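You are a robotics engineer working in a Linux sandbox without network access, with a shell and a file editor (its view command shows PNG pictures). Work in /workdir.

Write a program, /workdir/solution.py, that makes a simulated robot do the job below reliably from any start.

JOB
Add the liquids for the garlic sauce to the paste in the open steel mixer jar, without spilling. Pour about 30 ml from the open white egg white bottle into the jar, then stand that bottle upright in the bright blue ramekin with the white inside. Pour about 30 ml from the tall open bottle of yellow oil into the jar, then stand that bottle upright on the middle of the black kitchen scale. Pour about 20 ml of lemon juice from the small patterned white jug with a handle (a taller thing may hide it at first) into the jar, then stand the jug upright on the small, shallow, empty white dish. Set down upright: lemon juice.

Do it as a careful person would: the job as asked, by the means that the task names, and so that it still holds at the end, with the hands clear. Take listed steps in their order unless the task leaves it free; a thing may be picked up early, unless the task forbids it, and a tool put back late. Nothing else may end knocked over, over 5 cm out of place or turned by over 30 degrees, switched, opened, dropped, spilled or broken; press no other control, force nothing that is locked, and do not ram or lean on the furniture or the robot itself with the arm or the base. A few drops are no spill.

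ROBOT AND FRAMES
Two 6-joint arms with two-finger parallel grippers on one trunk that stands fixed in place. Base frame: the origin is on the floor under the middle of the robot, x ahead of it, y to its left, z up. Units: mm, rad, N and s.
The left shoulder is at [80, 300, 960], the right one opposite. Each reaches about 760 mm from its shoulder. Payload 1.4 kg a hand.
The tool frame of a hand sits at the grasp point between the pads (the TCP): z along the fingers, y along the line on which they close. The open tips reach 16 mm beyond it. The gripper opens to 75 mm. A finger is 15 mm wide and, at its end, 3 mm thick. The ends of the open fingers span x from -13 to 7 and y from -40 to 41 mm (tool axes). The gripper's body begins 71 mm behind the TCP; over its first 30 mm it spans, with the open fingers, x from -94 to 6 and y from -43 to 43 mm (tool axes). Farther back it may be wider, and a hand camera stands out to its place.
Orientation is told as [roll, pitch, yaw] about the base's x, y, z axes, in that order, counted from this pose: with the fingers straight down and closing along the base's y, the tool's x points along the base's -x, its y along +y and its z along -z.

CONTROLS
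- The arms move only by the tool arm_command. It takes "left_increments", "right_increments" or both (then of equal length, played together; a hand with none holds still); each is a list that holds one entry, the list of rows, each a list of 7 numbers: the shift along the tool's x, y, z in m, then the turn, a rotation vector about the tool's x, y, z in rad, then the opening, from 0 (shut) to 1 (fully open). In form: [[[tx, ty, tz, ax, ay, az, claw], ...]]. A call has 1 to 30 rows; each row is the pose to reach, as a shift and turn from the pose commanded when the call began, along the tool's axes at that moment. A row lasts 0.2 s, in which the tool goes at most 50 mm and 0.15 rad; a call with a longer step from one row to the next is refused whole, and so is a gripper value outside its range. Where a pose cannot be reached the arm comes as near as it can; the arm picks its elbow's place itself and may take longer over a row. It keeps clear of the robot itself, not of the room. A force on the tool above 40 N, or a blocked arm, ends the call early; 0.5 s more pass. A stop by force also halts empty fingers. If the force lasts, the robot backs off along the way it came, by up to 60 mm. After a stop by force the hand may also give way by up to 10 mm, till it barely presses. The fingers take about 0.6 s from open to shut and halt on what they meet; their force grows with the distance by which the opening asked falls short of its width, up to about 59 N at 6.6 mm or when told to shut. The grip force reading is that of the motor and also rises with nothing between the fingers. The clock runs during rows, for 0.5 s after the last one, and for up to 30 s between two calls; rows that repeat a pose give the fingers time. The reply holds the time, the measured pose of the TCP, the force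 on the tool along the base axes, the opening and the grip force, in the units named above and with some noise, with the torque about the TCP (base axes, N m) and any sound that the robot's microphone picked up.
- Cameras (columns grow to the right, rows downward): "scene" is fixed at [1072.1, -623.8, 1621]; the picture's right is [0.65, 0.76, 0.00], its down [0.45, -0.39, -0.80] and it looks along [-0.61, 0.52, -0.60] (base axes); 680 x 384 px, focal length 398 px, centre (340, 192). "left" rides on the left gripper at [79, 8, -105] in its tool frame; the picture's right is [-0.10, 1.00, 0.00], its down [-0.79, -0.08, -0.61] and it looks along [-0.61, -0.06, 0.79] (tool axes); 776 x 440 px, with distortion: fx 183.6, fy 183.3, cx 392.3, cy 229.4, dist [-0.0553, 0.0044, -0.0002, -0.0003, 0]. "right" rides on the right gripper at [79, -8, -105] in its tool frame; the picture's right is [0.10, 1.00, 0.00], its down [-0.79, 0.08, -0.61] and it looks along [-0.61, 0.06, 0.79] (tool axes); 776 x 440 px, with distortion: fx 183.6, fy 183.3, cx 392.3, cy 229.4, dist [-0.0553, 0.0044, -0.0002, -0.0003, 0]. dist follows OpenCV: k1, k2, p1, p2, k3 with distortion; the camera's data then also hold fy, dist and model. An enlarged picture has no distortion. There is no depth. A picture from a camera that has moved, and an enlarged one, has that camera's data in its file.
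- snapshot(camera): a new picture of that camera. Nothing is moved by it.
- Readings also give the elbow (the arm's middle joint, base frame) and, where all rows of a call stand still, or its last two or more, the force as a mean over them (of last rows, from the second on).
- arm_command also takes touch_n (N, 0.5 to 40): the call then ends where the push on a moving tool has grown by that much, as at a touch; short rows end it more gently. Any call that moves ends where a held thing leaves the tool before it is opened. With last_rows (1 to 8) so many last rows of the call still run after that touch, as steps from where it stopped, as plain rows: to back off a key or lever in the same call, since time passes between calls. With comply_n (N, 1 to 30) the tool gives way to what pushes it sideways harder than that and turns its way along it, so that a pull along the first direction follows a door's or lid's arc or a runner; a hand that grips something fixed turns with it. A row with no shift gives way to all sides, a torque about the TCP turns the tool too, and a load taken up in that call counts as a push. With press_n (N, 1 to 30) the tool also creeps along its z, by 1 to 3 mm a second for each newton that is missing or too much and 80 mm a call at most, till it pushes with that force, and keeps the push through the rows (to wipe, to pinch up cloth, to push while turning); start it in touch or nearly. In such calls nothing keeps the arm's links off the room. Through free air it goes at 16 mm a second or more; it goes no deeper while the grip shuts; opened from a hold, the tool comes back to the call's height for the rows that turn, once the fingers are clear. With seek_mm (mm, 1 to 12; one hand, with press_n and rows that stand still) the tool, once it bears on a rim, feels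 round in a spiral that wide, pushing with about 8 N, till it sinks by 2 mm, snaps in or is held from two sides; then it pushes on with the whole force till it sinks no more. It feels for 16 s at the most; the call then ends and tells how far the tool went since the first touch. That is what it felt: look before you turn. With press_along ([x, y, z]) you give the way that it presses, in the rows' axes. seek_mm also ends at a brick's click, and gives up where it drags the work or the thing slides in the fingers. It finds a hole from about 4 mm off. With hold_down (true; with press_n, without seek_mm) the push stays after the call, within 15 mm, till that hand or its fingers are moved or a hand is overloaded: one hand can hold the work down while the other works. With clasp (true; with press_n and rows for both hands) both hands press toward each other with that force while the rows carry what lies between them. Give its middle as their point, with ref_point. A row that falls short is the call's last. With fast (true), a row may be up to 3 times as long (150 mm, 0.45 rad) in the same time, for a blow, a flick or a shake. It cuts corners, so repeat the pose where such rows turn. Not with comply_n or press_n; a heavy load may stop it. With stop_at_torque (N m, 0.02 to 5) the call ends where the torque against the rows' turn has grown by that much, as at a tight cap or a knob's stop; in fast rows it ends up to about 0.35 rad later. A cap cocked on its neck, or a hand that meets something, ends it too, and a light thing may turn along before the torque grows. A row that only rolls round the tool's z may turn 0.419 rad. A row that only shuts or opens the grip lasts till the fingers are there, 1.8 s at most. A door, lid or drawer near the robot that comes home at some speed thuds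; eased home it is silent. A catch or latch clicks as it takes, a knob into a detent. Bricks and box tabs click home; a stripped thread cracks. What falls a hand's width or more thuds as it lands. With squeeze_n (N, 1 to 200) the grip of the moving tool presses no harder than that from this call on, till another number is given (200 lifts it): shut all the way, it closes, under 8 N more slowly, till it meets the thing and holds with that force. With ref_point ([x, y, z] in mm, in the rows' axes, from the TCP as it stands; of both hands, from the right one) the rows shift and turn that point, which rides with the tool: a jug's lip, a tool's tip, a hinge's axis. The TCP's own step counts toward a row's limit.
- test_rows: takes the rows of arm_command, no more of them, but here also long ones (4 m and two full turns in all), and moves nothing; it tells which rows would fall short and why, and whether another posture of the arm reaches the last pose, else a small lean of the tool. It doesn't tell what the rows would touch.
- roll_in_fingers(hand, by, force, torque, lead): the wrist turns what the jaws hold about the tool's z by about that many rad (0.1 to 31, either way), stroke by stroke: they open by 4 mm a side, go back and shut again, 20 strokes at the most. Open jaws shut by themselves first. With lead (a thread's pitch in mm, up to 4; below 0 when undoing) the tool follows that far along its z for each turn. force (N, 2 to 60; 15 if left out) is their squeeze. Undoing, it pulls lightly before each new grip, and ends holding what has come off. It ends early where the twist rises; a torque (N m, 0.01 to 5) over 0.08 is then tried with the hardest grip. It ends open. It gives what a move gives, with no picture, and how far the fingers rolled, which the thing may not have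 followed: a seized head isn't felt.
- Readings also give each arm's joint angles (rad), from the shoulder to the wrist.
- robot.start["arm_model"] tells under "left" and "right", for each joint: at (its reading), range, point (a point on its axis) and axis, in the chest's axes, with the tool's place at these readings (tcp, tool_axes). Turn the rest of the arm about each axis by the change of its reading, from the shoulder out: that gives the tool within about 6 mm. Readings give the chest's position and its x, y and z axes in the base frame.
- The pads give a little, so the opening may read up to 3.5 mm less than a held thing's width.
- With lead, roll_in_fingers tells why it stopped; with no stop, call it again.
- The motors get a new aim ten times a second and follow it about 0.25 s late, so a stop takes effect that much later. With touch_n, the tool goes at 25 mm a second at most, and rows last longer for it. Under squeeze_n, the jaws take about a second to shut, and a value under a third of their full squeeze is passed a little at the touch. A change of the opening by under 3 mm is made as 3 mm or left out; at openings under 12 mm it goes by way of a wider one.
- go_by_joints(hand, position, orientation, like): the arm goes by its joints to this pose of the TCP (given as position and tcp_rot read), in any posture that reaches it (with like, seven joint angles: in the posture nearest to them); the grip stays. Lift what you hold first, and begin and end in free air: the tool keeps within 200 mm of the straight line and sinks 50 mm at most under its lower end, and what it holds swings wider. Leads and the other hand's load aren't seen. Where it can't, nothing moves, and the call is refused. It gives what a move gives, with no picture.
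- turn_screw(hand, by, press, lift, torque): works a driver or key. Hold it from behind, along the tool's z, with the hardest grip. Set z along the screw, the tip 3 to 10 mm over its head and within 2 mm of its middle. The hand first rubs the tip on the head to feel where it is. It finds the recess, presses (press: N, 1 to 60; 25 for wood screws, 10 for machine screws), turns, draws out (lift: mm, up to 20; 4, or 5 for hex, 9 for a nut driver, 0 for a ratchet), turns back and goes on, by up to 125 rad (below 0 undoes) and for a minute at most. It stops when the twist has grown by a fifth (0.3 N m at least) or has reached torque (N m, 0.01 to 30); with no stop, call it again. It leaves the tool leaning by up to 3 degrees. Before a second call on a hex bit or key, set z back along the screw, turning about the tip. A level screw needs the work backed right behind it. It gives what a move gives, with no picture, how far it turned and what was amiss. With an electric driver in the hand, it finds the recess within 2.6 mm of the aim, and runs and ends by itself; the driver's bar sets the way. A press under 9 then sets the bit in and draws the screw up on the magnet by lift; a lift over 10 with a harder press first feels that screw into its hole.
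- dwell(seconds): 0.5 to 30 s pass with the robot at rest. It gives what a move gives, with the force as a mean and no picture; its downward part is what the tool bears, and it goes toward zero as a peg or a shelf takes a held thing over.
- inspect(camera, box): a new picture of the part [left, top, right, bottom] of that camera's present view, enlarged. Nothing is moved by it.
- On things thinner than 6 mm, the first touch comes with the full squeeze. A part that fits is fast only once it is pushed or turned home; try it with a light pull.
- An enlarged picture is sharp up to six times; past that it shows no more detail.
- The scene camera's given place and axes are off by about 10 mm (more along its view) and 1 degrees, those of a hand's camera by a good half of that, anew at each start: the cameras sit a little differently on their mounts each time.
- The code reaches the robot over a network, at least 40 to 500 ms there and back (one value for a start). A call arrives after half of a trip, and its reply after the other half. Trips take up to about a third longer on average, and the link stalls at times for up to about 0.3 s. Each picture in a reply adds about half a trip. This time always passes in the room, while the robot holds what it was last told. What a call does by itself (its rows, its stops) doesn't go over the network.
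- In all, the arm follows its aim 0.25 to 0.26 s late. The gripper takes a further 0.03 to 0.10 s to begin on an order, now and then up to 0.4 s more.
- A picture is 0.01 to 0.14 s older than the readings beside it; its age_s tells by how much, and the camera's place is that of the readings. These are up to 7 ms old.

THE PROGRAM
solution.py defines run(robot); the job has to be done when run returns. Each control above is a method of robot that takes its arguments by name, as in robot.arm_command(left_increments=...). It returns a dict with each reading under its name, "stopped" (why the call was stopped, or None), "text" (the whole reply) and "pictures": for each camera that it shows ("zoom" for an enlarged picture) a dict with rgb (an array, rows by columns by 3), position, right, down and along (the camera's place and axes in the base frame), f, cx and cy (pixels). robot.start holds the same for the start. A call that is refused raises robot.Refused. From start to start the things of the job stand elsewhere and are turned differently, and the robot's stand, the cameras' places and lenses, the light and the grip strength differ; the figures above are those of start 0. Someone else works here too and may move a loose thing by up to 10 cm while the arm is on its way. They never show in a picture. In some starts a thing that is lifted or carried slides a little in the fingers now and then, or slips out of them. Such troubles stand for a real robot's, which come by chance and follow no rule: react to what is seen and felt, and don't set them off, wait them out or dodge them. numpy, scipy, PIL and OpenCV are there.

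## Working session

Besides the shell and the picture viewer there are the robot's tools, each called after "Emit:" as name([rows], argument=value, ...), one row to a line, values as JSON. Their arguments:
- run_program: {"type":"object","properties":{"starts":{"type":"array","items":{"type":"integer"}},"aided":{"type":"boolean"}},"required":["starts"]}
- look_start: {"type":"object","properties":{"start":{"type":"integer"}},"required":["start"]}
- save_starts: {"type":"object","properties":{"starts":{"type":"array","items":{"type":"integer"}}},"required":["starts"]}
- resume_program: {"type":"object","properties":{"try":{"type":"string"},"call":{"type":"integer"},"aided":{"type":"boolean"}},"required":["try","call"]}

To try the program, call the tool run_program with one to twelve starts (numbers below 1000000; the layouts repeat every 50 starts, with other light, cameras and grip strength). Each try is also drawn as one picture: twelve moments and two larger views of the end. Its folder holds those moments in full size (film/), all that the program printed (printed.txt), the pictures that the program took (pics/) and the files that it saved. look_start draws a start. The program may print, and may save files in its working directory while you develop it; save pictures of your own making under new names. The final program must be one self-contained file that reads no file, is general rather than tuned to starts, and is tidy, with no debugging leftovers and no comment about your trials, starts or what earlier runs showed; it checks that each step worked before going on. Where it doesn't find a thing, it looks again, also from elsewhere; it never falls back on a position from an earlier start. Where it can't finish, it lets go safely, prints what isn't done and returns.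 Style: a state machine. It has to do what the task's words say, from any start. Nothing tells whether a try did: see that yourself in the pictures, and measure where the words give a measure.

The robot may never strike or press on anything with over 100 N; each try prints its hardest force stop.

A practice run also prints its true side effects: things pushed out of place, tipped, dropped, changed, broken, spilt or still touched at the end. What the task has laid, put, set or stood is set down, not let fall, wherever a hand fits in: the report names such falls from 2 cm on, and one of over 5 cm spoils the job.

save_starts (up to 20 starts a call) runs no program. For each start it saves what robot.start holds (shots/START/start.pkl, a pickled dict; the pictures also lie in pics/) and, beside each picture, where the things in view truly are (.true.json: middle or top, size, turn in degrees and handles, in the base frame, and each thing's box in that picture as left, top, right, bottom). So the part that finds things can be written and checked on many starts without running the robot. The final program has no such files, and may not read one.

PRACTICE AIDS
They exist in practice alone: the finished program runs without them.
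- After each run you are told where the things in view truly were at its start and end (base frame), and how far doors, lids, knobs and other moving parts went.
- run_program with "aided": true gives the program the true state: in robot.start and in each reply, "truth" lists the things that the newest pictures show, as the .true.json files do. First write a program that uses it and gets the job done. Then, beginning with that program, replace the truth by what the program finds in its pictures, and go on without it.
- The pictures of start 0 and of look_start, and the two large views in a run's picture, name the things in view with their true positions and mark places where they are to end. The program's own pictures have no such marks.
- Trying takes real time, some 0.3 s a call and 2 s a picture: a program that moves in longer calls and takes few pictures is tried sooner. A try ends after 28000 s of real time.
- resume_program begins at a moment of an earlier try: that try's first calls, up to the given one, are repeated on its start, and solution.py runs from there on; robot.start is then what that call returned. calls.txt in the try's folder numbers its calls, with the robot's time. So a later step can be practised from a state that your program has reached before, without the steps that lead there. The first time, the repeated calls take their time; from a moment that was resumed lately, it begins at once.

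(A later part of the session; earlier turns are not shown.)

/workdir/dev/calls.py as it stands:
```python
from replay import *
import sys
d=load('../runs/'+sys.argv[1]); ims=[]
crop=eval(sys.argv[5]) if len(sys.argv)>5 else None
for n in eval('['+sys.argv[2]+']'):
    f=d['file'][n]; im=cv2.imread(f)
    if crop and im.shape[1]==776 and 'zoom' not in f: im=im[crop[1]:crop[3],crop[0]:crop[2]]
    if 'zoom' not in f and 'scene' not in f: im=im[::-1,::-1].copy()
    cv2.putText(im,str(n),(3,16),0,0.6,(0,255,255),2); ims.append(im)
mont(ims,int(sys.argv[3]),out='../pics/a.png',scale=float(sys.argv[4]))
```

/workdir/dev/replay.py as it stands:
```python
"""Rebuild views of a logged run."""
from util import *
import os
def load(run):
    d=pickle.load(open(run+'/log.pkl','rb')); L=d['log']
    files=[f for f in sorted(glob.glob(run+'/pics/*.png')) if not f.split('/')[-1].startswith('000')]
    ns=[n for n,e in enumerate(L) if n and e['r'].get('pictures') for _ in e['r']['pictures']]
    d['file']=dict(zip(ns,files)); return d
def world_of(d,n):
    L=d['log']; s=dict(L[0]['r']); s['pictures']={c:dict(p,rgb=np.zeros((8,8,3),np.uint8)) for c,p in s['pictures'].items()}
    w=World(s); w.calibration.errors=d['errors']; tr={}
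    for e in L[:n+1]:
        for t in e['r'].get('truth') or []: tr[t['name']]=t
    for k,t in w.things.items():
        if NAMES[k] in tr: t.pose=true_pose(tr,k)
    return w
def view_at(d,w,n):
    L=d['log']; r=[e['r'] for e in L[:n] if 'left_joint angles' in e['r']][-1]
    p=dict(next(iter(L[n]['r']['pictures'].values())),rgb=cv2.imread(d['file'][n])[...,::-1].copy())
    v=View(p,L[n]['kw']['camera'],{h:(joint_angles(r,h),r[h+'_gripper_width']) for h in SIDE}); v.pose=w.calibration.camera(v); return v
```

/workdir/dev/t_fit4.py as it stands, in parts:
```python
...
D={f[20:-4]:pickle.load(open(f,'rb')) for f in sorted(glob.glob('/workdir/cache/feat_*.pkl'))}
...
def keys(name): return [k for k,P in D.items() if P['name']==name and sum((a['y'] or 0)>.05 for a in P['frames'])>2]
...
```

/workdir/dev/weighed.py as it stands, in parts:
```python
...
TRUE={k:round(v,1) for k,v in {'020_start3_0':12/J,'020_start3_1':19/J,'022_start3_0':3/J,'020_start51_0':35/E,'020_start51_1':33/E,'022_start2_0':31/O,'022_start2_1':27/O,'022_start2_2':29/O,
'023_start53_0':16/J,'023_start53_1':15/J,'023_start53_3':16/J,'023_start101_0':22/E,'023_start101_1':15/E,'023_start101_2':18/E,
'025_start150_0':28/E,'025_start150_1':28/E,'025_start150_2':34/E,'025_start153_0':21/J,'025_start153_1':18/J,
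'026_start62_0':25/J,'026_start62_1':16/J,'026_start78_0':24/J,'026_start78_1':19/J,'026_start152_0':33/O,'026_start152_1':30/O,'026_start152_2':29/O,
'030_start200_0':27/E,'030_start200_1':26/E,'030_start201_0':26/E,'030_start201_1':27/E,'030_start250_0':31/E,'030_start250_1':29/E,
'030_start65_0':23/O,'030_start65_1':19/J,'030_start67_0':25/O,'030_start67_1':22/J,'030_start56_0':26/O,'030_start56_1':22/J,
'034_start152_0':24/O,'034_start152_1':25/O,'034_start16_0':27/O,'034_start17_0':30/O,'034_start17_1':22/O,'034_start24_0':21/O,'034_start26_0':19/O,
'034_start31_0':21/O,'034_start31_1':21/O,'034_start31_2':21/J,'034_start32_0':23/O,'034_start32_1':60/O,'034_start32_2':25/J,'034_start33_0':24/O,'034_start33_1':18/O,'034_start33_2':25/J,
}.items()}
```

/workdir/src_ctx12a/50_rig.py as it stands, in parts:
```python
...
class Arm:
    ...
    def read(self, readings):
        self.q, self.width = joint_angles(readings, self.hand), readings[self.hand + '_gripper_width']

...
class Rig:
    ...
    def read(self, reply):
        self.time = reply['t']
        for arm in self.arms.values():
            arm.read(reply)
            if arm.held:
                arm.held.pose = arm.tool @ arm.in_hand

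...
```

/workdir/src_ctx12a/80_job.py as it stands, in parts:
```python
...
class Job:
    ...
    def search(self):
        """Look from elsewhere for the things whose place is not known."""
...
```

View /workdir/pics/a.png

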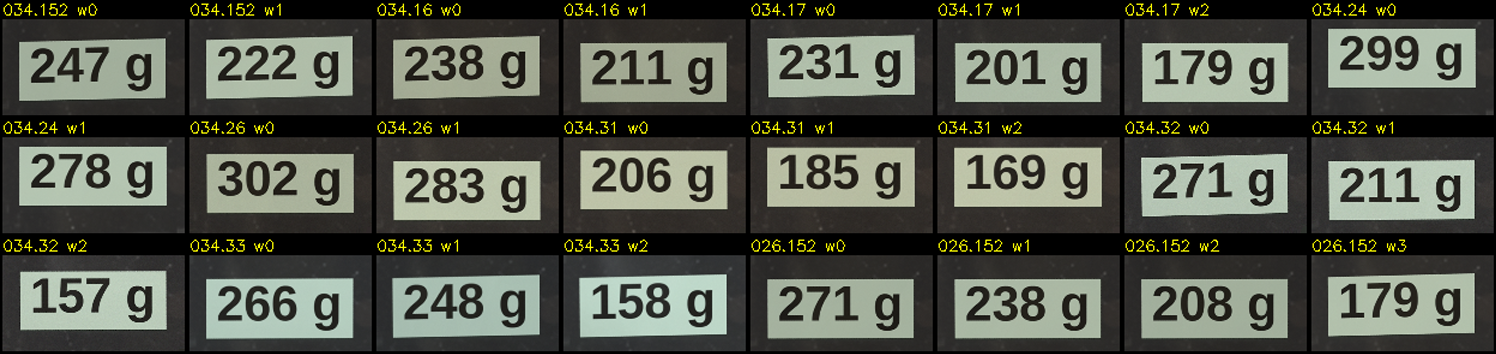

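```bash
cd /workdir/dev; python3 calls.py 034_start32 186,188,200,218,220,221,272,287,299 3 0.8; cat > t_heldstats.py <<'E'
import glob,re,collections
rows=[]
for f in sorted(glob.glob('../runs/0[23]*/notes.txt')):
    if f[8:11]<'025': continue
    first=None; name=None; state=None
    L=open(f).read().split('\n')
    for i,l in enumerate(L):
        w=l.split()
        if len(w)<3: continue
        if w[1]=='STATE': state=w[2]
        if w[1]=='closed': name='oil' if float(w[2])>56 else 'egg' if float(w[2])>49 else 'jug'; wd=w[2]
        if w[1]=='first': first=float(w[2])
        if w[1]=='held':
            d=[float(x) for x in re.search(r'\[(.*?)\]',l).group(1).split()]
            rows.append((f[8:-10],int(w[0]),wd,state,first,float(w[2]),float(w[3]),float(w[4]),d,'SLID' in L[i+1]))
print(len(rows))
for r in rows:
    if r[9] or r[5]<0.62*r[4] or r[6]>r[5]+0.06 : print(*r[:4],'first',r[4],'still',r[5],'slid',r[6],r[7],r[8][:5],'SLID'*r[9])
E
python3 t_heldstats.py
```

```text
654
025_start150 40 53.60 lift first 0.48 still 0.51 slid 0.64 0.88 [3.6, 2.6, 1.0, 1.3, -2.0] SLID
025_start153 97 48.80 set_down first 0.55 still 0.5 slid 0.64 0.83 [-2.0, 0.3, -1.5, 0.2, -0.8] SLID
025_start153 219 49.60 carry_to_goal first 0.65 still 0.44 slid 0.51 0.87 [0.6, -0.5, -0.5, 1.7, -1.4] 
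025_start153 272 48.80 carry_to_jar first 0.61 still 0.39 slid 0.88 0.19 [2.6, -0.8, -35.9, 3.1, -1.4] 
025_start153 503 49.80 set_down first 0.51 still 0.53 slid 0.61 0.94 [-0.5, -2.0, -2.9, -2.1, 2.1] 
025_start61 286 50.00 lift first 0.51 still 0.4 slid 0.57 0.86 [1.0, 0.7, -1.2, 2.2, -6.6] SLID
025_start8 43 54.40 lift first 0.54 still 0.57 slid 0.64 0.88 [2.8, -1.3, 0.6, -0.5, -1.3] 
025_start8 55 54.40 tip_over first 0.54 still 0.57 slid 0.63 0.89 [2.3, -1.6, -0.2, -0.7, -1.7] 
025_start8 109 54.40 set_down first 0.54 still 0.6 slid 0.66 0.88 [2.6, 0.4, 0.6, 0.4, -1.1] 
025_start8 302 49.20 set_down first 0.56 still 0.52 slid 0.61 0.86 [-0.5, -0.0, -1.2, 1.3, -2.4] 
026_start152 42 59.70 lift first 0.61 still 0.22 slid 0.58 0.82 [-2.0, -2.1, -54.5, -1.3, 1.9] SLID
026_start152 138 59.40 carry_to_jar first 0.61 still 0.25 slid 0.6 0.72 [1.9, -0.1, -7.0, 0.4, -1.2] SLID
026_start152 191 59.40 carry_to_goal first 0.61 still 0.26 slid 0.61 0.76 [6.6, 0.5, -7.1, 0.4, -3.3] SLID
026_start152 316 59.40 carry_to_goal first 0.63 still 0.29 slid 0.62 0.69 [7.7, 0.9, -2.4, 0.9, -3.2] SLID
026_start62 94 48.30 carry_to_goal first 0.42 still 0.47 slid 0.55 0.91 [-3.6, -1.1, -0.8, 0.3, -0.4] 
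026_start62 100 48.30 set_down first 0.42 still 0.62 slid 0.68 0.92 [-4.0, 0.0, -0.9, 0.2, -0.0] 
026_start62 239 49.00 carry_to_goal first 0.61 still 0.35 slid 0.36 0.25 [0.3, -0.3, 0.4, 0.0, -0.3] 
026_start62 412 48.30 recover first 0.55 still 0.0 slid 0.0 0.0 [-0.0, -0.0, 0.0, 0.0, 0.0] 
026_start62 421 48.30 carry_to_jar first 0.55 still 0.0 slid 0.0 0.0 [-0.0, -0.0, 0.0, 0.0, -0.0] 
026_start62 483 48.30 carry_to_goal first 0.55 still 0.0 slid 0.0 0.0 [0.0, -0.0, 0.0, -0.0, 0.0] 
026_start78 48 60.60 lift first 0.38 still 0.35 slid 0.66 0.44 [-10.3, -2.5, 1.1, -0.5, 10.9] 
026_start78 62 60.60 set_down first 0.38 still 0.36 slid 0.68 0.41 [-10.9, -2.1, 0.9, -0.5, 10.9] 
026_start78 139 48.30 lift first 0.62 still 0.55 slid 0.62 1.0 [-2.1, -1.7, -1.7, 0.9, -0.2] 
026_start78 154 48.30 carry_to_jar first 0.62 still 0.41 slid 0.52 0.65 [-1.4, -4.8, -2.5, 0.1, -0.3] 
026_start78 207 48.30 carry_to_goal first 0.62 still 0.42 slid 0.56 0.73 [-1.5, -4.9, -2.6, -0.1, -0.1] SLID
026_start78 328 50.10 carry_to_goal first 0.69 still 0.39 slid 0.55 0.56 [-4.7, -6.4, -2.7, -0.2, 1.1] SLID
026_start78 336 50.10 set_down first 0.69 still 0.46 slid 0.53 0.94 [-3.1, -0.2, -0.2, -0.4, 1.5] 
027_start14 284 49.20 lift first 0.46 still 0.41 slid 0.5 0.84 [-3.8, 1.0, -1.9, -0.0, -0.4] 
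027_start14 296 49.20 carry_to_jar first 0.46 still 0.39 slid 0.52 0.83 [-1.8, -3.7, -2.1, 0.6, -0.5] SLID
027_start15 153 59.70 tip_over first 0.62 still 0.22 slid 0.66 0.59 [4.1, -6.8, -2.5, -1.1, -3.8] SLID
027_start15 230 59.70 set_down first 0.62 still 0.24 slid 0.59 0.61 [-1.5, -0.4, -3.2, -0.5, 1.1] SLID
027_start15 272 49.80 carry_to_jar first 0.51 still 0.27 slid 0.42 0.89 [-4.3, -7.6, -3.0, -0.4, -0.1] 
027_start15 274 49.80 tip_over first 0.51 still 0.28 slid 0.48 0.89 [-4.5, -8.2, 1.0, -0.7, 0.9] SLID
027_start16 113 54.40 carry_to_goal first 0.62 still 0.31 slid 0.62 0.96 [7.8, -6.3, -0.5, -4.1, -5.0] SLID
027_start16 280 49.60 lift first 0.48 still 0.34 slid 0.42 0.82 [-0.9, 0.9, -3.0, 0.3, -0.8] 
027_start16 345 49.60 set_down first 0.48 still 0.31 slid 0.45 0.85 [-2.8, -0.9, -4.8, 0.4, -0.5] SLID
027_start18 271 48.80 lift first 0.49 still 0.5 slid 0.58 0.92 [-2.2, -0.8, -0.8, -0.7, -0.4] 
027_start20 257 49.30 lift first 0.48 still 0.45 slid 0.56 0.87 [-3.8, -0.6, -2.0, -0.1, -0.9] 
027_start20 271 49.30 tip_over first 0.48 still 0.38 slid 0.5 0.86 [-4.7, 1.0, -1.5, 0.7, 0.3] 
027_start20 322 49.30 set_down first 0.48 still 0.46 slid 0.58 0.86 [-4.0, -1.3, -2.0, 1.4, -0.1] SLID
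027_start21 266 48.30 lift first 0.49 still 0.38 slid 0.46 0.99 [-2.6, -0.7, -1.8, -0.2, -0.2] 
027_start4 283 49.60 carry_to_jar first 0.47 still 0.38 slid 0.52 0.85 [-1.7, -3.6, -1.4, -0.4, -0.0] SLID
029_start23 218 48.60 carry_to_goal first 0.43 still 0.47 slid 0.54 0.98 [-1.4, -2.4, -2.2, 0.5, -0.5] 
029_start27 230 48.90 recover first 0.48 still 0.36 slid 0.51 0.96 [-4.7, 1.5, -2.3, 0.6, -0.2] SLID
030_start201 40 53.90 lift first 0.5 still 0.54 slid 0.64 0.92 [2.6, 2.6, 0.9, 1.2, -1.5] 
030_start201 46 53.90 carry_to_goal first 0.5 still 0.54 slid 0.64 0.92 [2.5, 2.6, 0.8, 1.3, -1.4] 
030_start201 55 53.90 set_down first 0.5 still 0.49 slid 0.61 0.91 [3.8, -0.4, 0.9, -0.4, -2.0] 
030_start201 312 53.90 set_down first 0.58 still 0.24 slid 0.57 0.91 [1.2, -0.2, -5.3, -0.3, -2.1] SLID
030_start24 52 53.90 tip_over first 0.52 still 0.6 slid 0.66 0.98 [2.1, -1.9, -0.2, -1.0, -1.7] 
030_start24 117 53.90 carry_to_goal first 0.52 still 0.38 slid 0.6 0.97 [6.9, -4.1, 0.4, -2.4, -4.2] SLID
030_start24 154 61.20 lift first 0.62 still 0.26 slid 0.49 0.83 [-3.5, -0.3, -51.5, 2.3, -0.4] SLID
030_start24 174 61.20 tip_over first 0.62 still 0.31 slid 0.55 0.85 [9.1, -2.9, 2.0, -0.4, -6.9] SLID
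030_start24 347 49.90 carry_to_goal first 0.46 still 0.32 slid 0.42 0.92 [-2.6, -2.4, -3.4, -0.6, -0.1] 
030_start24 353 49.90 set_down first 0.46 still 0.34 slid 0.41 0.9 [-8.2, -0.4, -1.4, -0.2, 0.1] 
030_start250 40 53.60 lift first 0.46 still 0.47 slid 0.59 0.91 [3.2, 2.5, 0.8, 1.2, -1.7] 
030_start250 46 53.60 carry_to_goal first 0.46 still 0.47 slid 0.59 0.91 [3.2, 2.4, 0.8, 1.2, -1.7] 
030_start250 55 53.60 set_down first 0.46 still 0.48 slid 0.59 0.89 [3.8, -0.4, 0.8, -0.4, -1.9] 
030_start26 303 48.80 carry_to_jar first 0.54 still 0.42 slid 0.5 0.9 [-2.8, -0.1, -1.5, 0.2, 0.2] 
030_start26 352 48.80 carry_to_goal first 0.54 still 0.43 slid 0.51 0.9 [-2.7, -0.1, -1.6, 0.2, 0.2] 
030_start26 363 48.80 set_down first 0.54 still 0.5 slid 0.6 0.83 [-2.3, -0.2, -1.3, 0.8, 0.5] 
030_start56 311 48.30 set_down first 0.48 still 0.49 slid 0.63 0.87 [-5.1, -0.1, -0.1, -0.5, -0.0] SLID
030_start65 60 59.80 set_down first 0.64 still 0.57 slid 0.65 0.6 [2.6, -0.3, 0.3, -0.2, -1.3] 
030_start65 106 59.50 carry_to_jar first 0.66 still 0.27 slid 0.62 0.73 [2.7, -0.4, -5.7, 0.2, -2.0] SLID
030_start65 233 59.50 lift first 0.63 still 0.29 slid 0.53 0.82 [-2.5, -0.1, -40.3, 0.6, 2.6] SLID
030_start65 311 49.40 lift first 0.44 still 0.34 slid 0.56 0.87 [-7.7, -2.5, -1.9, -0.5, 0.7] SLID
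030_start65 415 49.00 carry_to_goal first 0.6 still 0.51 slid 0.61 0.3 [-5.5, -4.9, -0.8, 0.5, 0.6] 
030_start67 311 49.20 lift first 0.59 still 0.45 slid 0.57 0.89 [-4.4, -0.0, -1.9, 0.6, -0.4] 
030_start67 324 49.20 carry_to_jar first 0.59 still 0.47 slid 0.55 0.73 [-4.4, -3.7, -2.0, 0.4, -0.3] 
030_start67 326 49.20 tip_over first 0.59 still 0.39 slid 0.54 0.89 [-4.9, -1.5, -1.7, -0.0, 0.3] SLID
032_start30 36 54.80 lift first 0.44 still 0.51 slid 0.6 0.94 [3.5, -0.2, 0.8, -0.1, -1.7] 
032_start30 37 54.80 carry_to_goal first 0.44 still 0.5 slid 0.59 0.94 [3.5, -0.3, 0.8, -0.1, -1.7] 
032_start30 68 53.60 lift first 0.52 still 0.54 slid 0.66 0.86 [2.9, 2.7, 0.8, 1.4, -1.5] 
032_start30 69 53.60 carry_to_goal first 0.52 still 0.53 slid 0.65 0.86 [2.9, 2.9, 0.8, 1.4, -1.5] SLID
032_start30 223 48.80 lift first 0.43 still 0.42 slid 0.49 0.91 [-2.5, -0.9, -1.0, 0.2, -0.6] 
032_start31 40 54.20 set_down first 0.56 still 0.61 slid 0.67 0.89 [2.2, -1.6, 0.5, -1.0, -0.9] 
032_start33 69 54.50 lift first 0.43 still 0.46 slid 0.6 0.9 [3.5, 3.2, 1.1, 1.6, -1.9] SLID
033_start30 166 53.60 lift first 0.5 still 0.54 slid 0.64 0.89 [2.7, 2.4, 0.8, 1.1, -1.4] 
033_start30 167 53.60 carry_to_goal first 0.5 still 0.54 slid 0.64 0.89 [2.6, 2.4, 0.8, 1.1, -1.4] 
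033_start30 176 53.60 set_down first 0.5 still 0.51 slid 0.62 0.89 [3.3, -0.2, 0.7, -0.3, -1.7] 
034_start152 112 59.40 carry_to_goal first 0.61 still 0.48 slid 0.63 0.68 [4.8, 0.5, -2.5, 0.3, -2.8] SLID
034_start24 202 59.40 carry_to_goal first 0.63 still 0.34 slid 0.62 0.74 [3.0, 1.8, -3.9, 1.3, -1.5] SLID
034_start26 97 59.40 lift first 0.59 still 0.26 slid 0.57 0.72 [0.6, -0.1, -6.7, -0.3, -0.6] SLID
034_start31 212 59.50 carry_to_jar first 0.59 still 0.53 slid 0.62 0.68 [3.4, 0.2, 0.8, 0.4, -1.7] 
034_start31 214 59.50 tip_over first 0.59 still 0.5 slid 0.61 0.67 [3.2, 0.5, 0.3, -0.2, -3.3] 
034_start31 363 59.50 carry_to_goal first 0.57 still 0.5 slid 0.59 0.67 [3.1, -0.8, 0.8, -0.5, -1.6] 
034_start31 430 48.30 tip_over first 0.51 still 0.48 slid 0.56 0.96 [-3.3, -0.3, -0.3, 0.2, 0.8] 
034_start32 40 59.60 lift first 0.64 still 0.29 slid 0.66 0.65 [0.8, 1.2, -2.8, 0.7, -0.6] SLID
034_start32 50 59.60 carry_to_jar first 0.64 still 0.26 slid 0.62 0.69 [0.5, 0.7, -5.5, 0.7, -0.4] SLID
034_start32 135 59.60 carry_to_goal first 0.64 still 0.36 slid 0.61 0.69 [4.1, 1.8, -2.9, 0.7, -1.8] SLID
034_start32 188 59.60 lift first 0.68 still 0.21 slid 0.44 0.81 [-4.5, 1.8, -49.3, 1.1, 1.9] 
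034_start32 200 59.60 carry_to_jar first 0.68 still 0.17 slid 0.3 0.8 [-0.4, 2.6, -47.9, 0.5, 0.6] 
034_start32 204 59.60 recover first 0.68 still 0.18 slid 0.31 0.81 [-1.9, 2.2, -48.2, 0.3, 1.0] 
034_start32 213 59.60 carry_to_jar first 0.68 still 0.16 slid 0.39 0.71 [-13.2, -2.6, -7.3, -0.6, 5.6] 
034_start32 218 59.60 tip_over first 0.68 still 0.19 slid 0.32 0.8 [15.3, -38.5, -21.9, 0.5, -2.5] 
034_start32 312 59.60 carry_to_goal first 0.68 still 0.17 slid 0.39 0.8 [-2.4, -1.3, -48.5, 0.3, 0.8] 
034_start32 323 59.60 set_down first 0.68 still 0.2 slid 0.45 0.81 [-2.8, 0.9, -49.5, 1.0, 1.8] SLID
034_start32 423 48.80 carry_to_jar first 0.46 still 0.0 slid 0.0 0.0 [0.0, 0.0, 0.0, -0.0, -0.0] 
034_start32 428 48.80 tip_over first 0.46 still 0.35 slid 0.42 0.93 [1.1, -1.4, -3.0, -0.4, 0.0] 
034_start32 480 48.80 carry_to_goal first 0.46 still 0.28 slid 0.16 0.15 [-6.4, -0.7, 1.3, 0.1, -0.0] 
034_start32 489 48.80 set_down first 0.46 still 0.28 slid 0.44 0.91 [-3.8, 0.6, -0.8, -0.1, 0.4] 
034_start33 424 48.90 carry_to_jar first 0.42 still 0.38 slid 0.48 0.98 [-4.0, -1.6, -2.2, 0.6, 0.5] 
034_start33 426 48.90 tip_over first 0.42 still 0.5 slid 0.58 0.98 [-2.7, -2.5, -1.6, 1.0, 0.9] 
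034_start33 493 48.90 carry_to_goal first 0.42 still 0.38 slid 0.5 0.98 [-3.9, -1.7, -2.2, 0.5, 0.4] 
034_start33 501 48.90 set_down first 0.42 still 0.45 slid 0.54 0.97 [-2.5, 1.5, -2.0, 1.9, -0.1] 
```

View /workdir/pics/a.png

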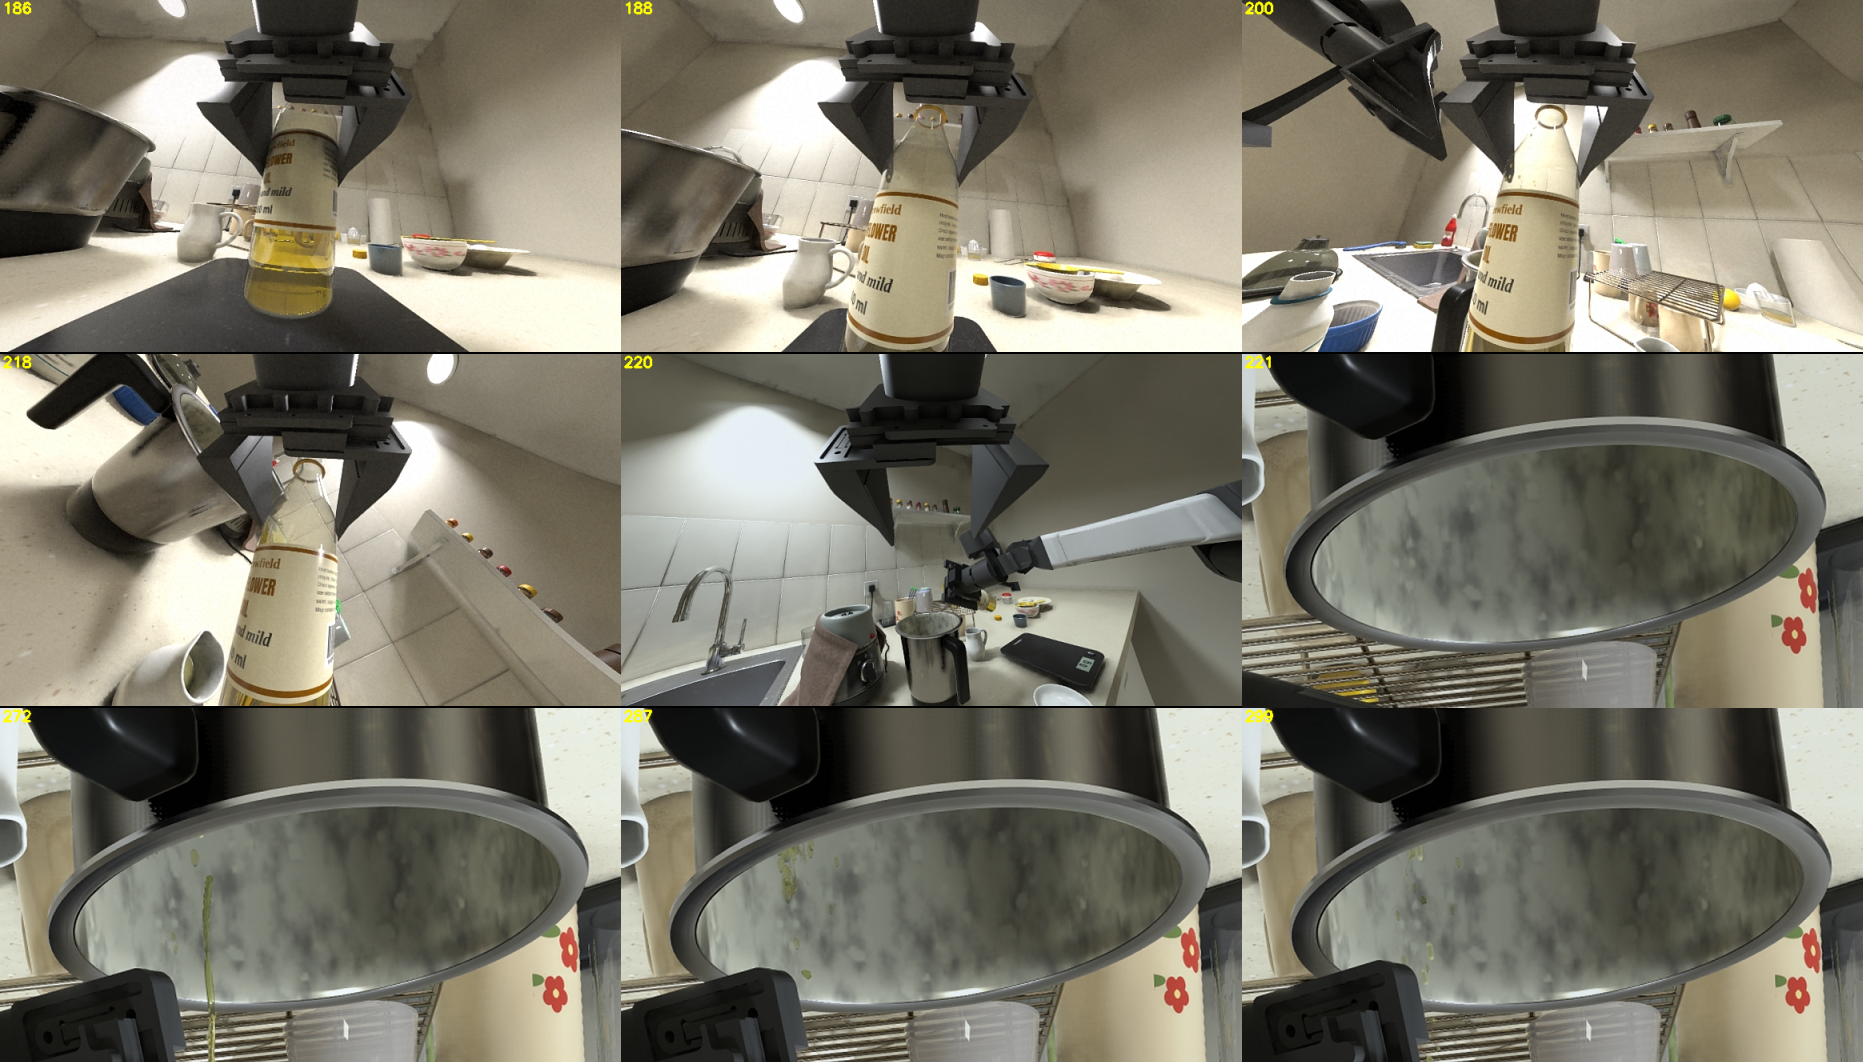

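```bash
cd /workdir/dev; rm ../cache/feat_034_start32_1.pkl; sed -i "s/'034_start32_1':60\/O,//" weighed.py; awk '$1>=140 && $1<=178' ../runs/030_start24/notes.txt | cut -c1-150 | grep -v "  t "; cat > t_reg2.py <<'E'
from t_fit4 import *
from scipy.optimize import nnls
import itertools
def feats(f,top):
    out=dict.fromkeys(['ncap','capA','nd','area','sqrt','a15','len','rs','wet','y'],0.); 
    if not f['y']: return out
    m=np.zeros((len(f['clear']),240),np.uint8); m[tuple(f['cells'].T)]=1+f['dark']; W=(f['rows']+WPAD)*.3
    n,lab,st,cen=cv2.connectedComponentsWithStats((m==2).astype(np.uint8)); A=st[1:,4]*.09; g=(np.sqrt((top+.3*cen[1:,1])/70))**GP
    out.update(nd=g.sum(),area=(A*g).sum(),sqrt=(np.sqrt(A)*g).sum(),a15=(A**1.5*g).sum(),len=(st[1:,3]*.3*g).sum(),rs=np.sqrt((m==2).sum(1)*.3).sum()*.3)
    n,lab,st,cen=cv2.connectedComponentsWithStats((m==1).astype(np.uint8)); A=st[1:,4]*.09
    out.update(ncap=np.maximum(np.round(A[A>2]/8),1).sum(),capA=A.sum())
    out={k:v/W for k,v in out.items()}; out.update(wet=1.,y=f['y']); return out
WPAD,GP=15,0
def table(keys):
    X=[]
    for k in keys:
        P=D[k]; F=[f for f in P['frames'] if f['y'] is not None]; t=np.array([f['at'] for f in F]); end=P['back']['began']+0.75
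        dt=np.diff(np.r_[t[0],(t[1:]+t[:-1])/2,end]); R=[feats(f,P['top']) for f in F]
        X.append({a:sum(r[a]*d for r,d in zip(R,dt)) for a in R[0]})
    return X
if __name__=='__main__':
    K=[k for k in keys('oil') if k in TRUE]; Y=np.array([TRUE[k] for k in K]); X=table(K); N=np.array([sum(bool(f['y']) for f in D[k]['frames']) for k in K])
    for k,x,y,n in zip(K,X,Y,N):
        F=D[k]['frames']; c=np.flatnonzero(F[-1]['clear'])[[0,-1]]*.3+D[k]['top']
        print(k[:3]+k[9:].ljust(6),y,'n',n,'win',c.round(),'tilt %.1f'%F[-1]['tilt'],' '.join(f'{a} {v:.2f}' for a,v in x.items()),'ratio %.1f'%(y/x['y']))
    w=1/np.sqrt(.07**2+.25/N); out=[]
    for n in(1,2,3):
        for c in itertools.combinations(X[0],n):
            A=np.array([[x[a] for a in c] for x in X]); e=[]
            for i in range(len(Y)):
                m=np.arange(len(Y))!=i; e.append(A[i]@nnls((A/Y[:,None]*w[:,None])[m],w[m])[0]/Y[i]-1)
            co=nnls(A/Y[:,None]*w[:,None],w)[0]
            if co.min()>0: out.append((np.sqrt(np.average(np.square(e),weights=w*w)),c,co.round(2),(np.array(e)*100).round().astype(int)))
    np.set_printoptions(linewidth=200)
    for o in sorted(out,key=lambda o:o[0])[:10]+[o for o in out if len(o[1])==1]: print(round(o[0],3),*o[1:])
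E
python3 t_reg2.py
```

```text
141 sight oil 0.60 1.00 [-0.4  0.5  0.1  0.2 -0.1  0. ]
142 STATE reach_in 142.10
143 sight oil 0.61 1.00 [-2.3 -0.3  1.   0.1 -0.  -0. ]
145 sight oil 0.59 0.94 [-0.6 -1.3 -0.2  0.3 -0.  -0. ]
147 sight oil 0.54 0.76 [ 1.  -1.7  2.4 -0.9  0.9 -0. ]
150 STATE close 148.60
151 closed 61.20
152 sight oil 0.51 0.60 [-1.4  3.2  1.8 -0.1  1.5 -0. ]
152 first 0.62 0.60 [-4.2 -3.8 -1.1 -3.2  3.3 -0. ]
152 STATE lift 150.10
154 held 0.26 0.49 0.83 [ -3.5  -0.3 -51.5   2.3  -0.4   0. ] 1.74 60.00
154 SLID [  3.9   4.5 125.9]
154 STATE choose 153.40
154 STATE carry_to_jar 153.40
159 stays jug 0.62 [0.61 0.56 0.45] [0.60 0.99 0.96]
159 stays jar 0.69 [0.52 0.55 0.48 0.53 0.44] [0.48 0.82 0.60 1.00 0.48]
159 stays dish 0.80 [0.86 0.66] [0.73 1.00]
159 stays scale 0.63 [0.91 0.75] [0.41 0.78]
159 pour 8.30 98.50 0 20 aside 80.00
161 sight jar 0.44 0.28 [ -2.8   9.3  -5.9  -0.3  -0.1 -14.9]
163 sight jar 0.60 0.18 [ 3.4 -1.  -1.1 -0.1 -0.3  6.4]
166 stays jar 0.29 [0.52 0.46] [0.43 1.00]
169 held 0.49 0.49 0.82 [ 1.9  1.9  0.5  1.6 -1.3  0. ] 2.26 60.00
169 sight jar 0.37 0.40 [ 3.7 -0.9  0.8 -0.1 -0.1  1.3]
172 stays jar 0.33 [0.51 0.51 0.37] [0.48 0.81 0.40]
172 STATE tip_over 166.80
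174 held 0.31 0.55 0.85 [ 9.1 -2.9  2.  -0.4 -6.9 -0. ] 2.65 59.40
174 SLID [  2.3   4.  128.4]
177 watch left 153 0.52 0.81 [ 3.2 -9.4  2.5 -0.5 -0.6 -3.3]
177 STATE pour 172.20
0222_0    33.7 n 20 win [ 43. 104.] tilt 88.7 ncap 0.55 capA 4.12 nd 0.79 area 3.38 sqrt 1.47 a15 9.12 len 2.32 rs 2.72 wet 19.66 y 3.14 ratio 10.7
0222_1    29.3 n 24 win [ 43. 104.] tilt 89.2 ncap 0.79 capA 5.87 nd 0.49 area 3.16 sqrt 1.09 a15 11.54 len 1.75 rs 2.30 wet 23.07 y 2.90 ratio 10.1
0222_2    31.5 n 23 win [ 43. 103.] tilt 90.8 ncap 0.57 capA 4.08 nd 0.75 area 3.73 sqrt 1.51 a15 10.56 len 2.60 rs 3.04 wet 22.01 y 3.46 ratio 9.1
026152_0  35.9 n 6 win [ 43. 104.] tilt 85.6 ncap 0.43 capA 3.06 nd 0.47 area 4.33 sqrt 1.38 a15 14.57 len 2.27 rs 3.09 wet 19.93 y 3.38 ratio 10.6
026152_1  32.6 n 7 win [ 44. 104.] tilt 87.5 ncap 0.49 capA 4.04 nd 0.82 area 4.96 sqrt 1.79 a15 16.56 len 2.96 rs 3.68 wet 21.78 y 4.06 ratio 8.0
026152_2  31.5 n 5 win [ 44. 104.] tilt 89.1 ncap 0.48 capA 3.79 nd 0.83 area 4.61 sqrt 1.69 a15 16.75 len 2.84 rs 3.51 wet 17.25 y 3.86 ratio 8.2
03056_0   28.3 n 17 win [ 44. 105.] tilt 86.6 ncap 0.55 capA 3.80 nd 0.53 area 2.02 sqrt 0.94 a15 4.89 len 1.45 rs 1.68 wet 21.47 y 2.08 ratio 13.6
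03065_0   25.0 n 16 win [ 42. 104.] tilt 87.9 ncap 0.43 capA 3.24 nd 0.46 area 2.44 sqrt 0.94 a15 7.21 len 1.43 rs 1.80 wet 16.46 y 2.14 ratio 11.7
03067_0   27.2 n 14 win [ 41. 104.] tilt 85.4 ncap 0.72 capA 5.72 nd 0.49 area 2.20 sqrt 0.96 a15 5.60 len 1.70 rs 1.86 wet 22.63 y 2.47 ratio 11.0
034152_0  26.1 n 20 win [ 41. 105.] tilt 85.6 ncap 0.76 capA 6.45 nd 0.56 area 2.13 sqrt 1.03 a15 4.76 len 1.50 rs 1.74 wet 26.19 y 2.39 ratio 10.9
034152_1  27.2 n 18 win [ 42. 103.] tilt 86.8 ncap 0.73 capA 6.12 nd 0.63 area 2.64 sqrt 1.18 a15 6.72 len 1.60 rs 2.00 wet 23.11 y 2.59 ratio 10.5
03416_0   29.3 n 42 win [49. 90.] tilt 87.9 ncap 0.65 capA 4.41 nd 0.53 area 2.59 sqrt 1.04 a15 7.74 len 1.60 rs 1.97 wet 20.21 y 2.41 ratio 12.1
03417_0   32.6 n 56 win [ 42. 102.] tilt 87.8 ncap 0.60 capA 4.47 nd 0.61 area 3.30 sqrt 1.23 a15 11.62 len 2.04 rs 2.52 wet 20.97 y 2.98 ratio 11.0
03417_1   23.9 n 49 win [ 43. 103.] tilt 89.5 ncap 0.35 capA 2.69 nd 0.52 area 3.10 sqrt 1.13 a15 9.83 len 2.08 rs 2.47 wet 17.65 y 2.73 ratio 8.8
03424_0   22.8 n 53 win [ 43. 102.] tilt 83.7 ncap 0.48 capA 3.64 nd 0.44 area 1.86 sqrt 0.83 a15 4.87 len 1.31 rs 1.52 wet 18.27 y 1.91 ratio 12.0
03426_0   20.7 n 48 win [ 40. 104.] tilt 83.6 ncap 0.53 capA 4.17 nd 0.40 area 2.00 sqrt 0.79 a15 6.31 len 1.27 rs 1.53 wet 17.31 y 1.95 ratio 10.6
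03431_0   22.8 n 29 win [ 43. 100.] tilt 88.7 ncap 0.92 capA 6.70 nd 0.46 area 2.03 sqrt 0.84 a15 6.04 len 1.44 rs 1.66 wet 22.55 y 2.33 ratio 9.8
03431_1   22.8 n 25 win [ 42. 104.] tilt 88.3 ncap 0.60 capA 4.55 nd 0.51 area 1.99 sqrt 0.91 a15 5.14 len 1.49 rs 1.67 wet 18.94 y 2.15 ratio 10.6
03432_0   25.0 n 40 win [49. 95.] tilt 84.6 ncap 0.62 capA 4.57 nd 0.59 area 2.61 sqrt 1.12 a15 6.92 len 1.51 rs 1.93 wet 23.69 y 2.41 ratio 10.4
03433_0   26.1 n 54 win [50. 88.] tilt 85.0 ncap 0.46 capA 3.33 nd 0.62 area 3.07 sqrt 1.25 a15 8.80 len 1.79 rs 2.28 wet 16.95 y 2.62 ratio 10.0
03433_1   19.6 n 60 win [49. 87.] tilt 85.2 ncap 0.54 capA 3.87 nd 0.42 area 2.29 sqrt 0.91 a15 6.41 len 1.47 rs 1.79 wet 19.69 y 2.19 ratio 8.9
0.101 ('nd', 'a15', 'wet') [21.65  0.61  0.46] [ -8  -5   4 -24  18  17 -16 -13 -11   4   5 -13 -10   7 -10  -1   6   0  13   3  15]
0.107 ('sqrt', 'wet') [15.12  0.47] [ -8  -7   6 -17  16   8 -15 -13  -8   7   6 -15 -14   7  -9  -4   2  -1  13   4  20]
0.107 ('nd', 'wet', 'y') [17.82  0.31  3.89] [ -5  -9   8 -26  16  14 -16 -14  -7   6   6 -15 -13   8  -9  -3   8   2  11   3  17]
0.107 ('capA', 'sqrt') [ 1.34 18.49] [ -3  -4   7 -18  20  16 -21 -13  -7   7  11 -15 -13   3 -12  -3  12   0   8   7  14]
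0.108 ('nd', 'wet') [32.08  0.41] [ -1 -15   5 -35   9   9  -9 -14  -8  12  10 -14 -15   0  -6  -4   7   6  16   5  12]
0.108 ('capA', 'nd', 'a15') [ 1.21 28.38  0.65] [ -1  -3   5 -29  22  27 -22 -13 -11   4  11 -13  -9   3 -13  -1  16   2   8   7   6]
0.108 ('nd', 'area', 'wet') [18.88  2.48  0.44] [ -7  -9   6 -26  17  12 -15 -12 -10   6   6 -14 -13   7  -9  -3   5   0  14   4  19]
0.108 ('ncap', 'sqrt') [10.61 18.21] [ -3  -4   7 -18  18  15 -20 -14  -8   3   8 -13 -13   2 -12  -4  17   0   8   7  16]
0.109 ('sqrt', 'a15', 'wet') [11.68  0.34  0.52] [-12  -3   4 -14  18  11 -17 -12  -9   5   4 -15 -13   9 -10  -2   4  -3  12   1  20]
0.109 ('capA', 'nd', 'y') [ 0.76 19.78  4.67] [ -1  -7   9 -28  19  20 -20 -14  -7   5   9 -15 -11   7 -12  -3  16   3   6   5  11]
0.283 ('ncap',) [41.16] [-33  12 -26 -51 -38 -38 -21 -30   9  21  11  -9 -26 -42 -15   5  77   8   3 -28  15]
0.29 ('capA',) [5.45] [-34  10 -30 -54 -33 -35 -27 -30  15  38  24 -19 -26 -40 -14  11  70   9   0 -32   8]
0.125 ('nd',) [47.52] [ 12 -21  13 -38  21  26 -12 -13 -15   2  11 -14 -12   3  -9  -8  -4   6  13  15   1]
0.177 ('area',) [9.53] [ -4   3  14  15  47  40 -33  -7 -23 -23  -8 -17  -4  26 -23  -8 -16 -17  -1  13  13]
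0.133 ('sqrt',) [23.88] [  5 -11  15  -9  32  29 -21 -10 -16  -6   4 -16 -11  14 -14 -10 -12  -5   7  16  12]
0.256 ('a15',) [3.13] [-16  25   5  28  62  69 -46 -10 -36 -43 -23 -18  13  33 -34  -5 -18 -30 -14   6   3]
0.163 ('len',) [14.89] [  2 -11  25  -6  36  35 -24 -15  -7 -15 -13 -19  -7  34 -15  -9  -6  -3 -11   2  13]
0.165 ('rs',) [12.29] [ -1  -4  20   6  40  38 -28 -12 -16 -18 -10 -18  -5  31 -19 -10 -11 -10  -5   8  14]
0.177 ('wet',) [1.24] [-28  -3 -14 -32 -18 -32  -6 -19   3  26   5 -15 -21  -9  -1   4  24   3  19 -21  27]
0.121 ('y',) [10.2] [ -5   1  13  -4  28  25 -25 -13  -8  -7  -3 -17  -7  18 -16  -4   5  -4  -2   3  16]
```

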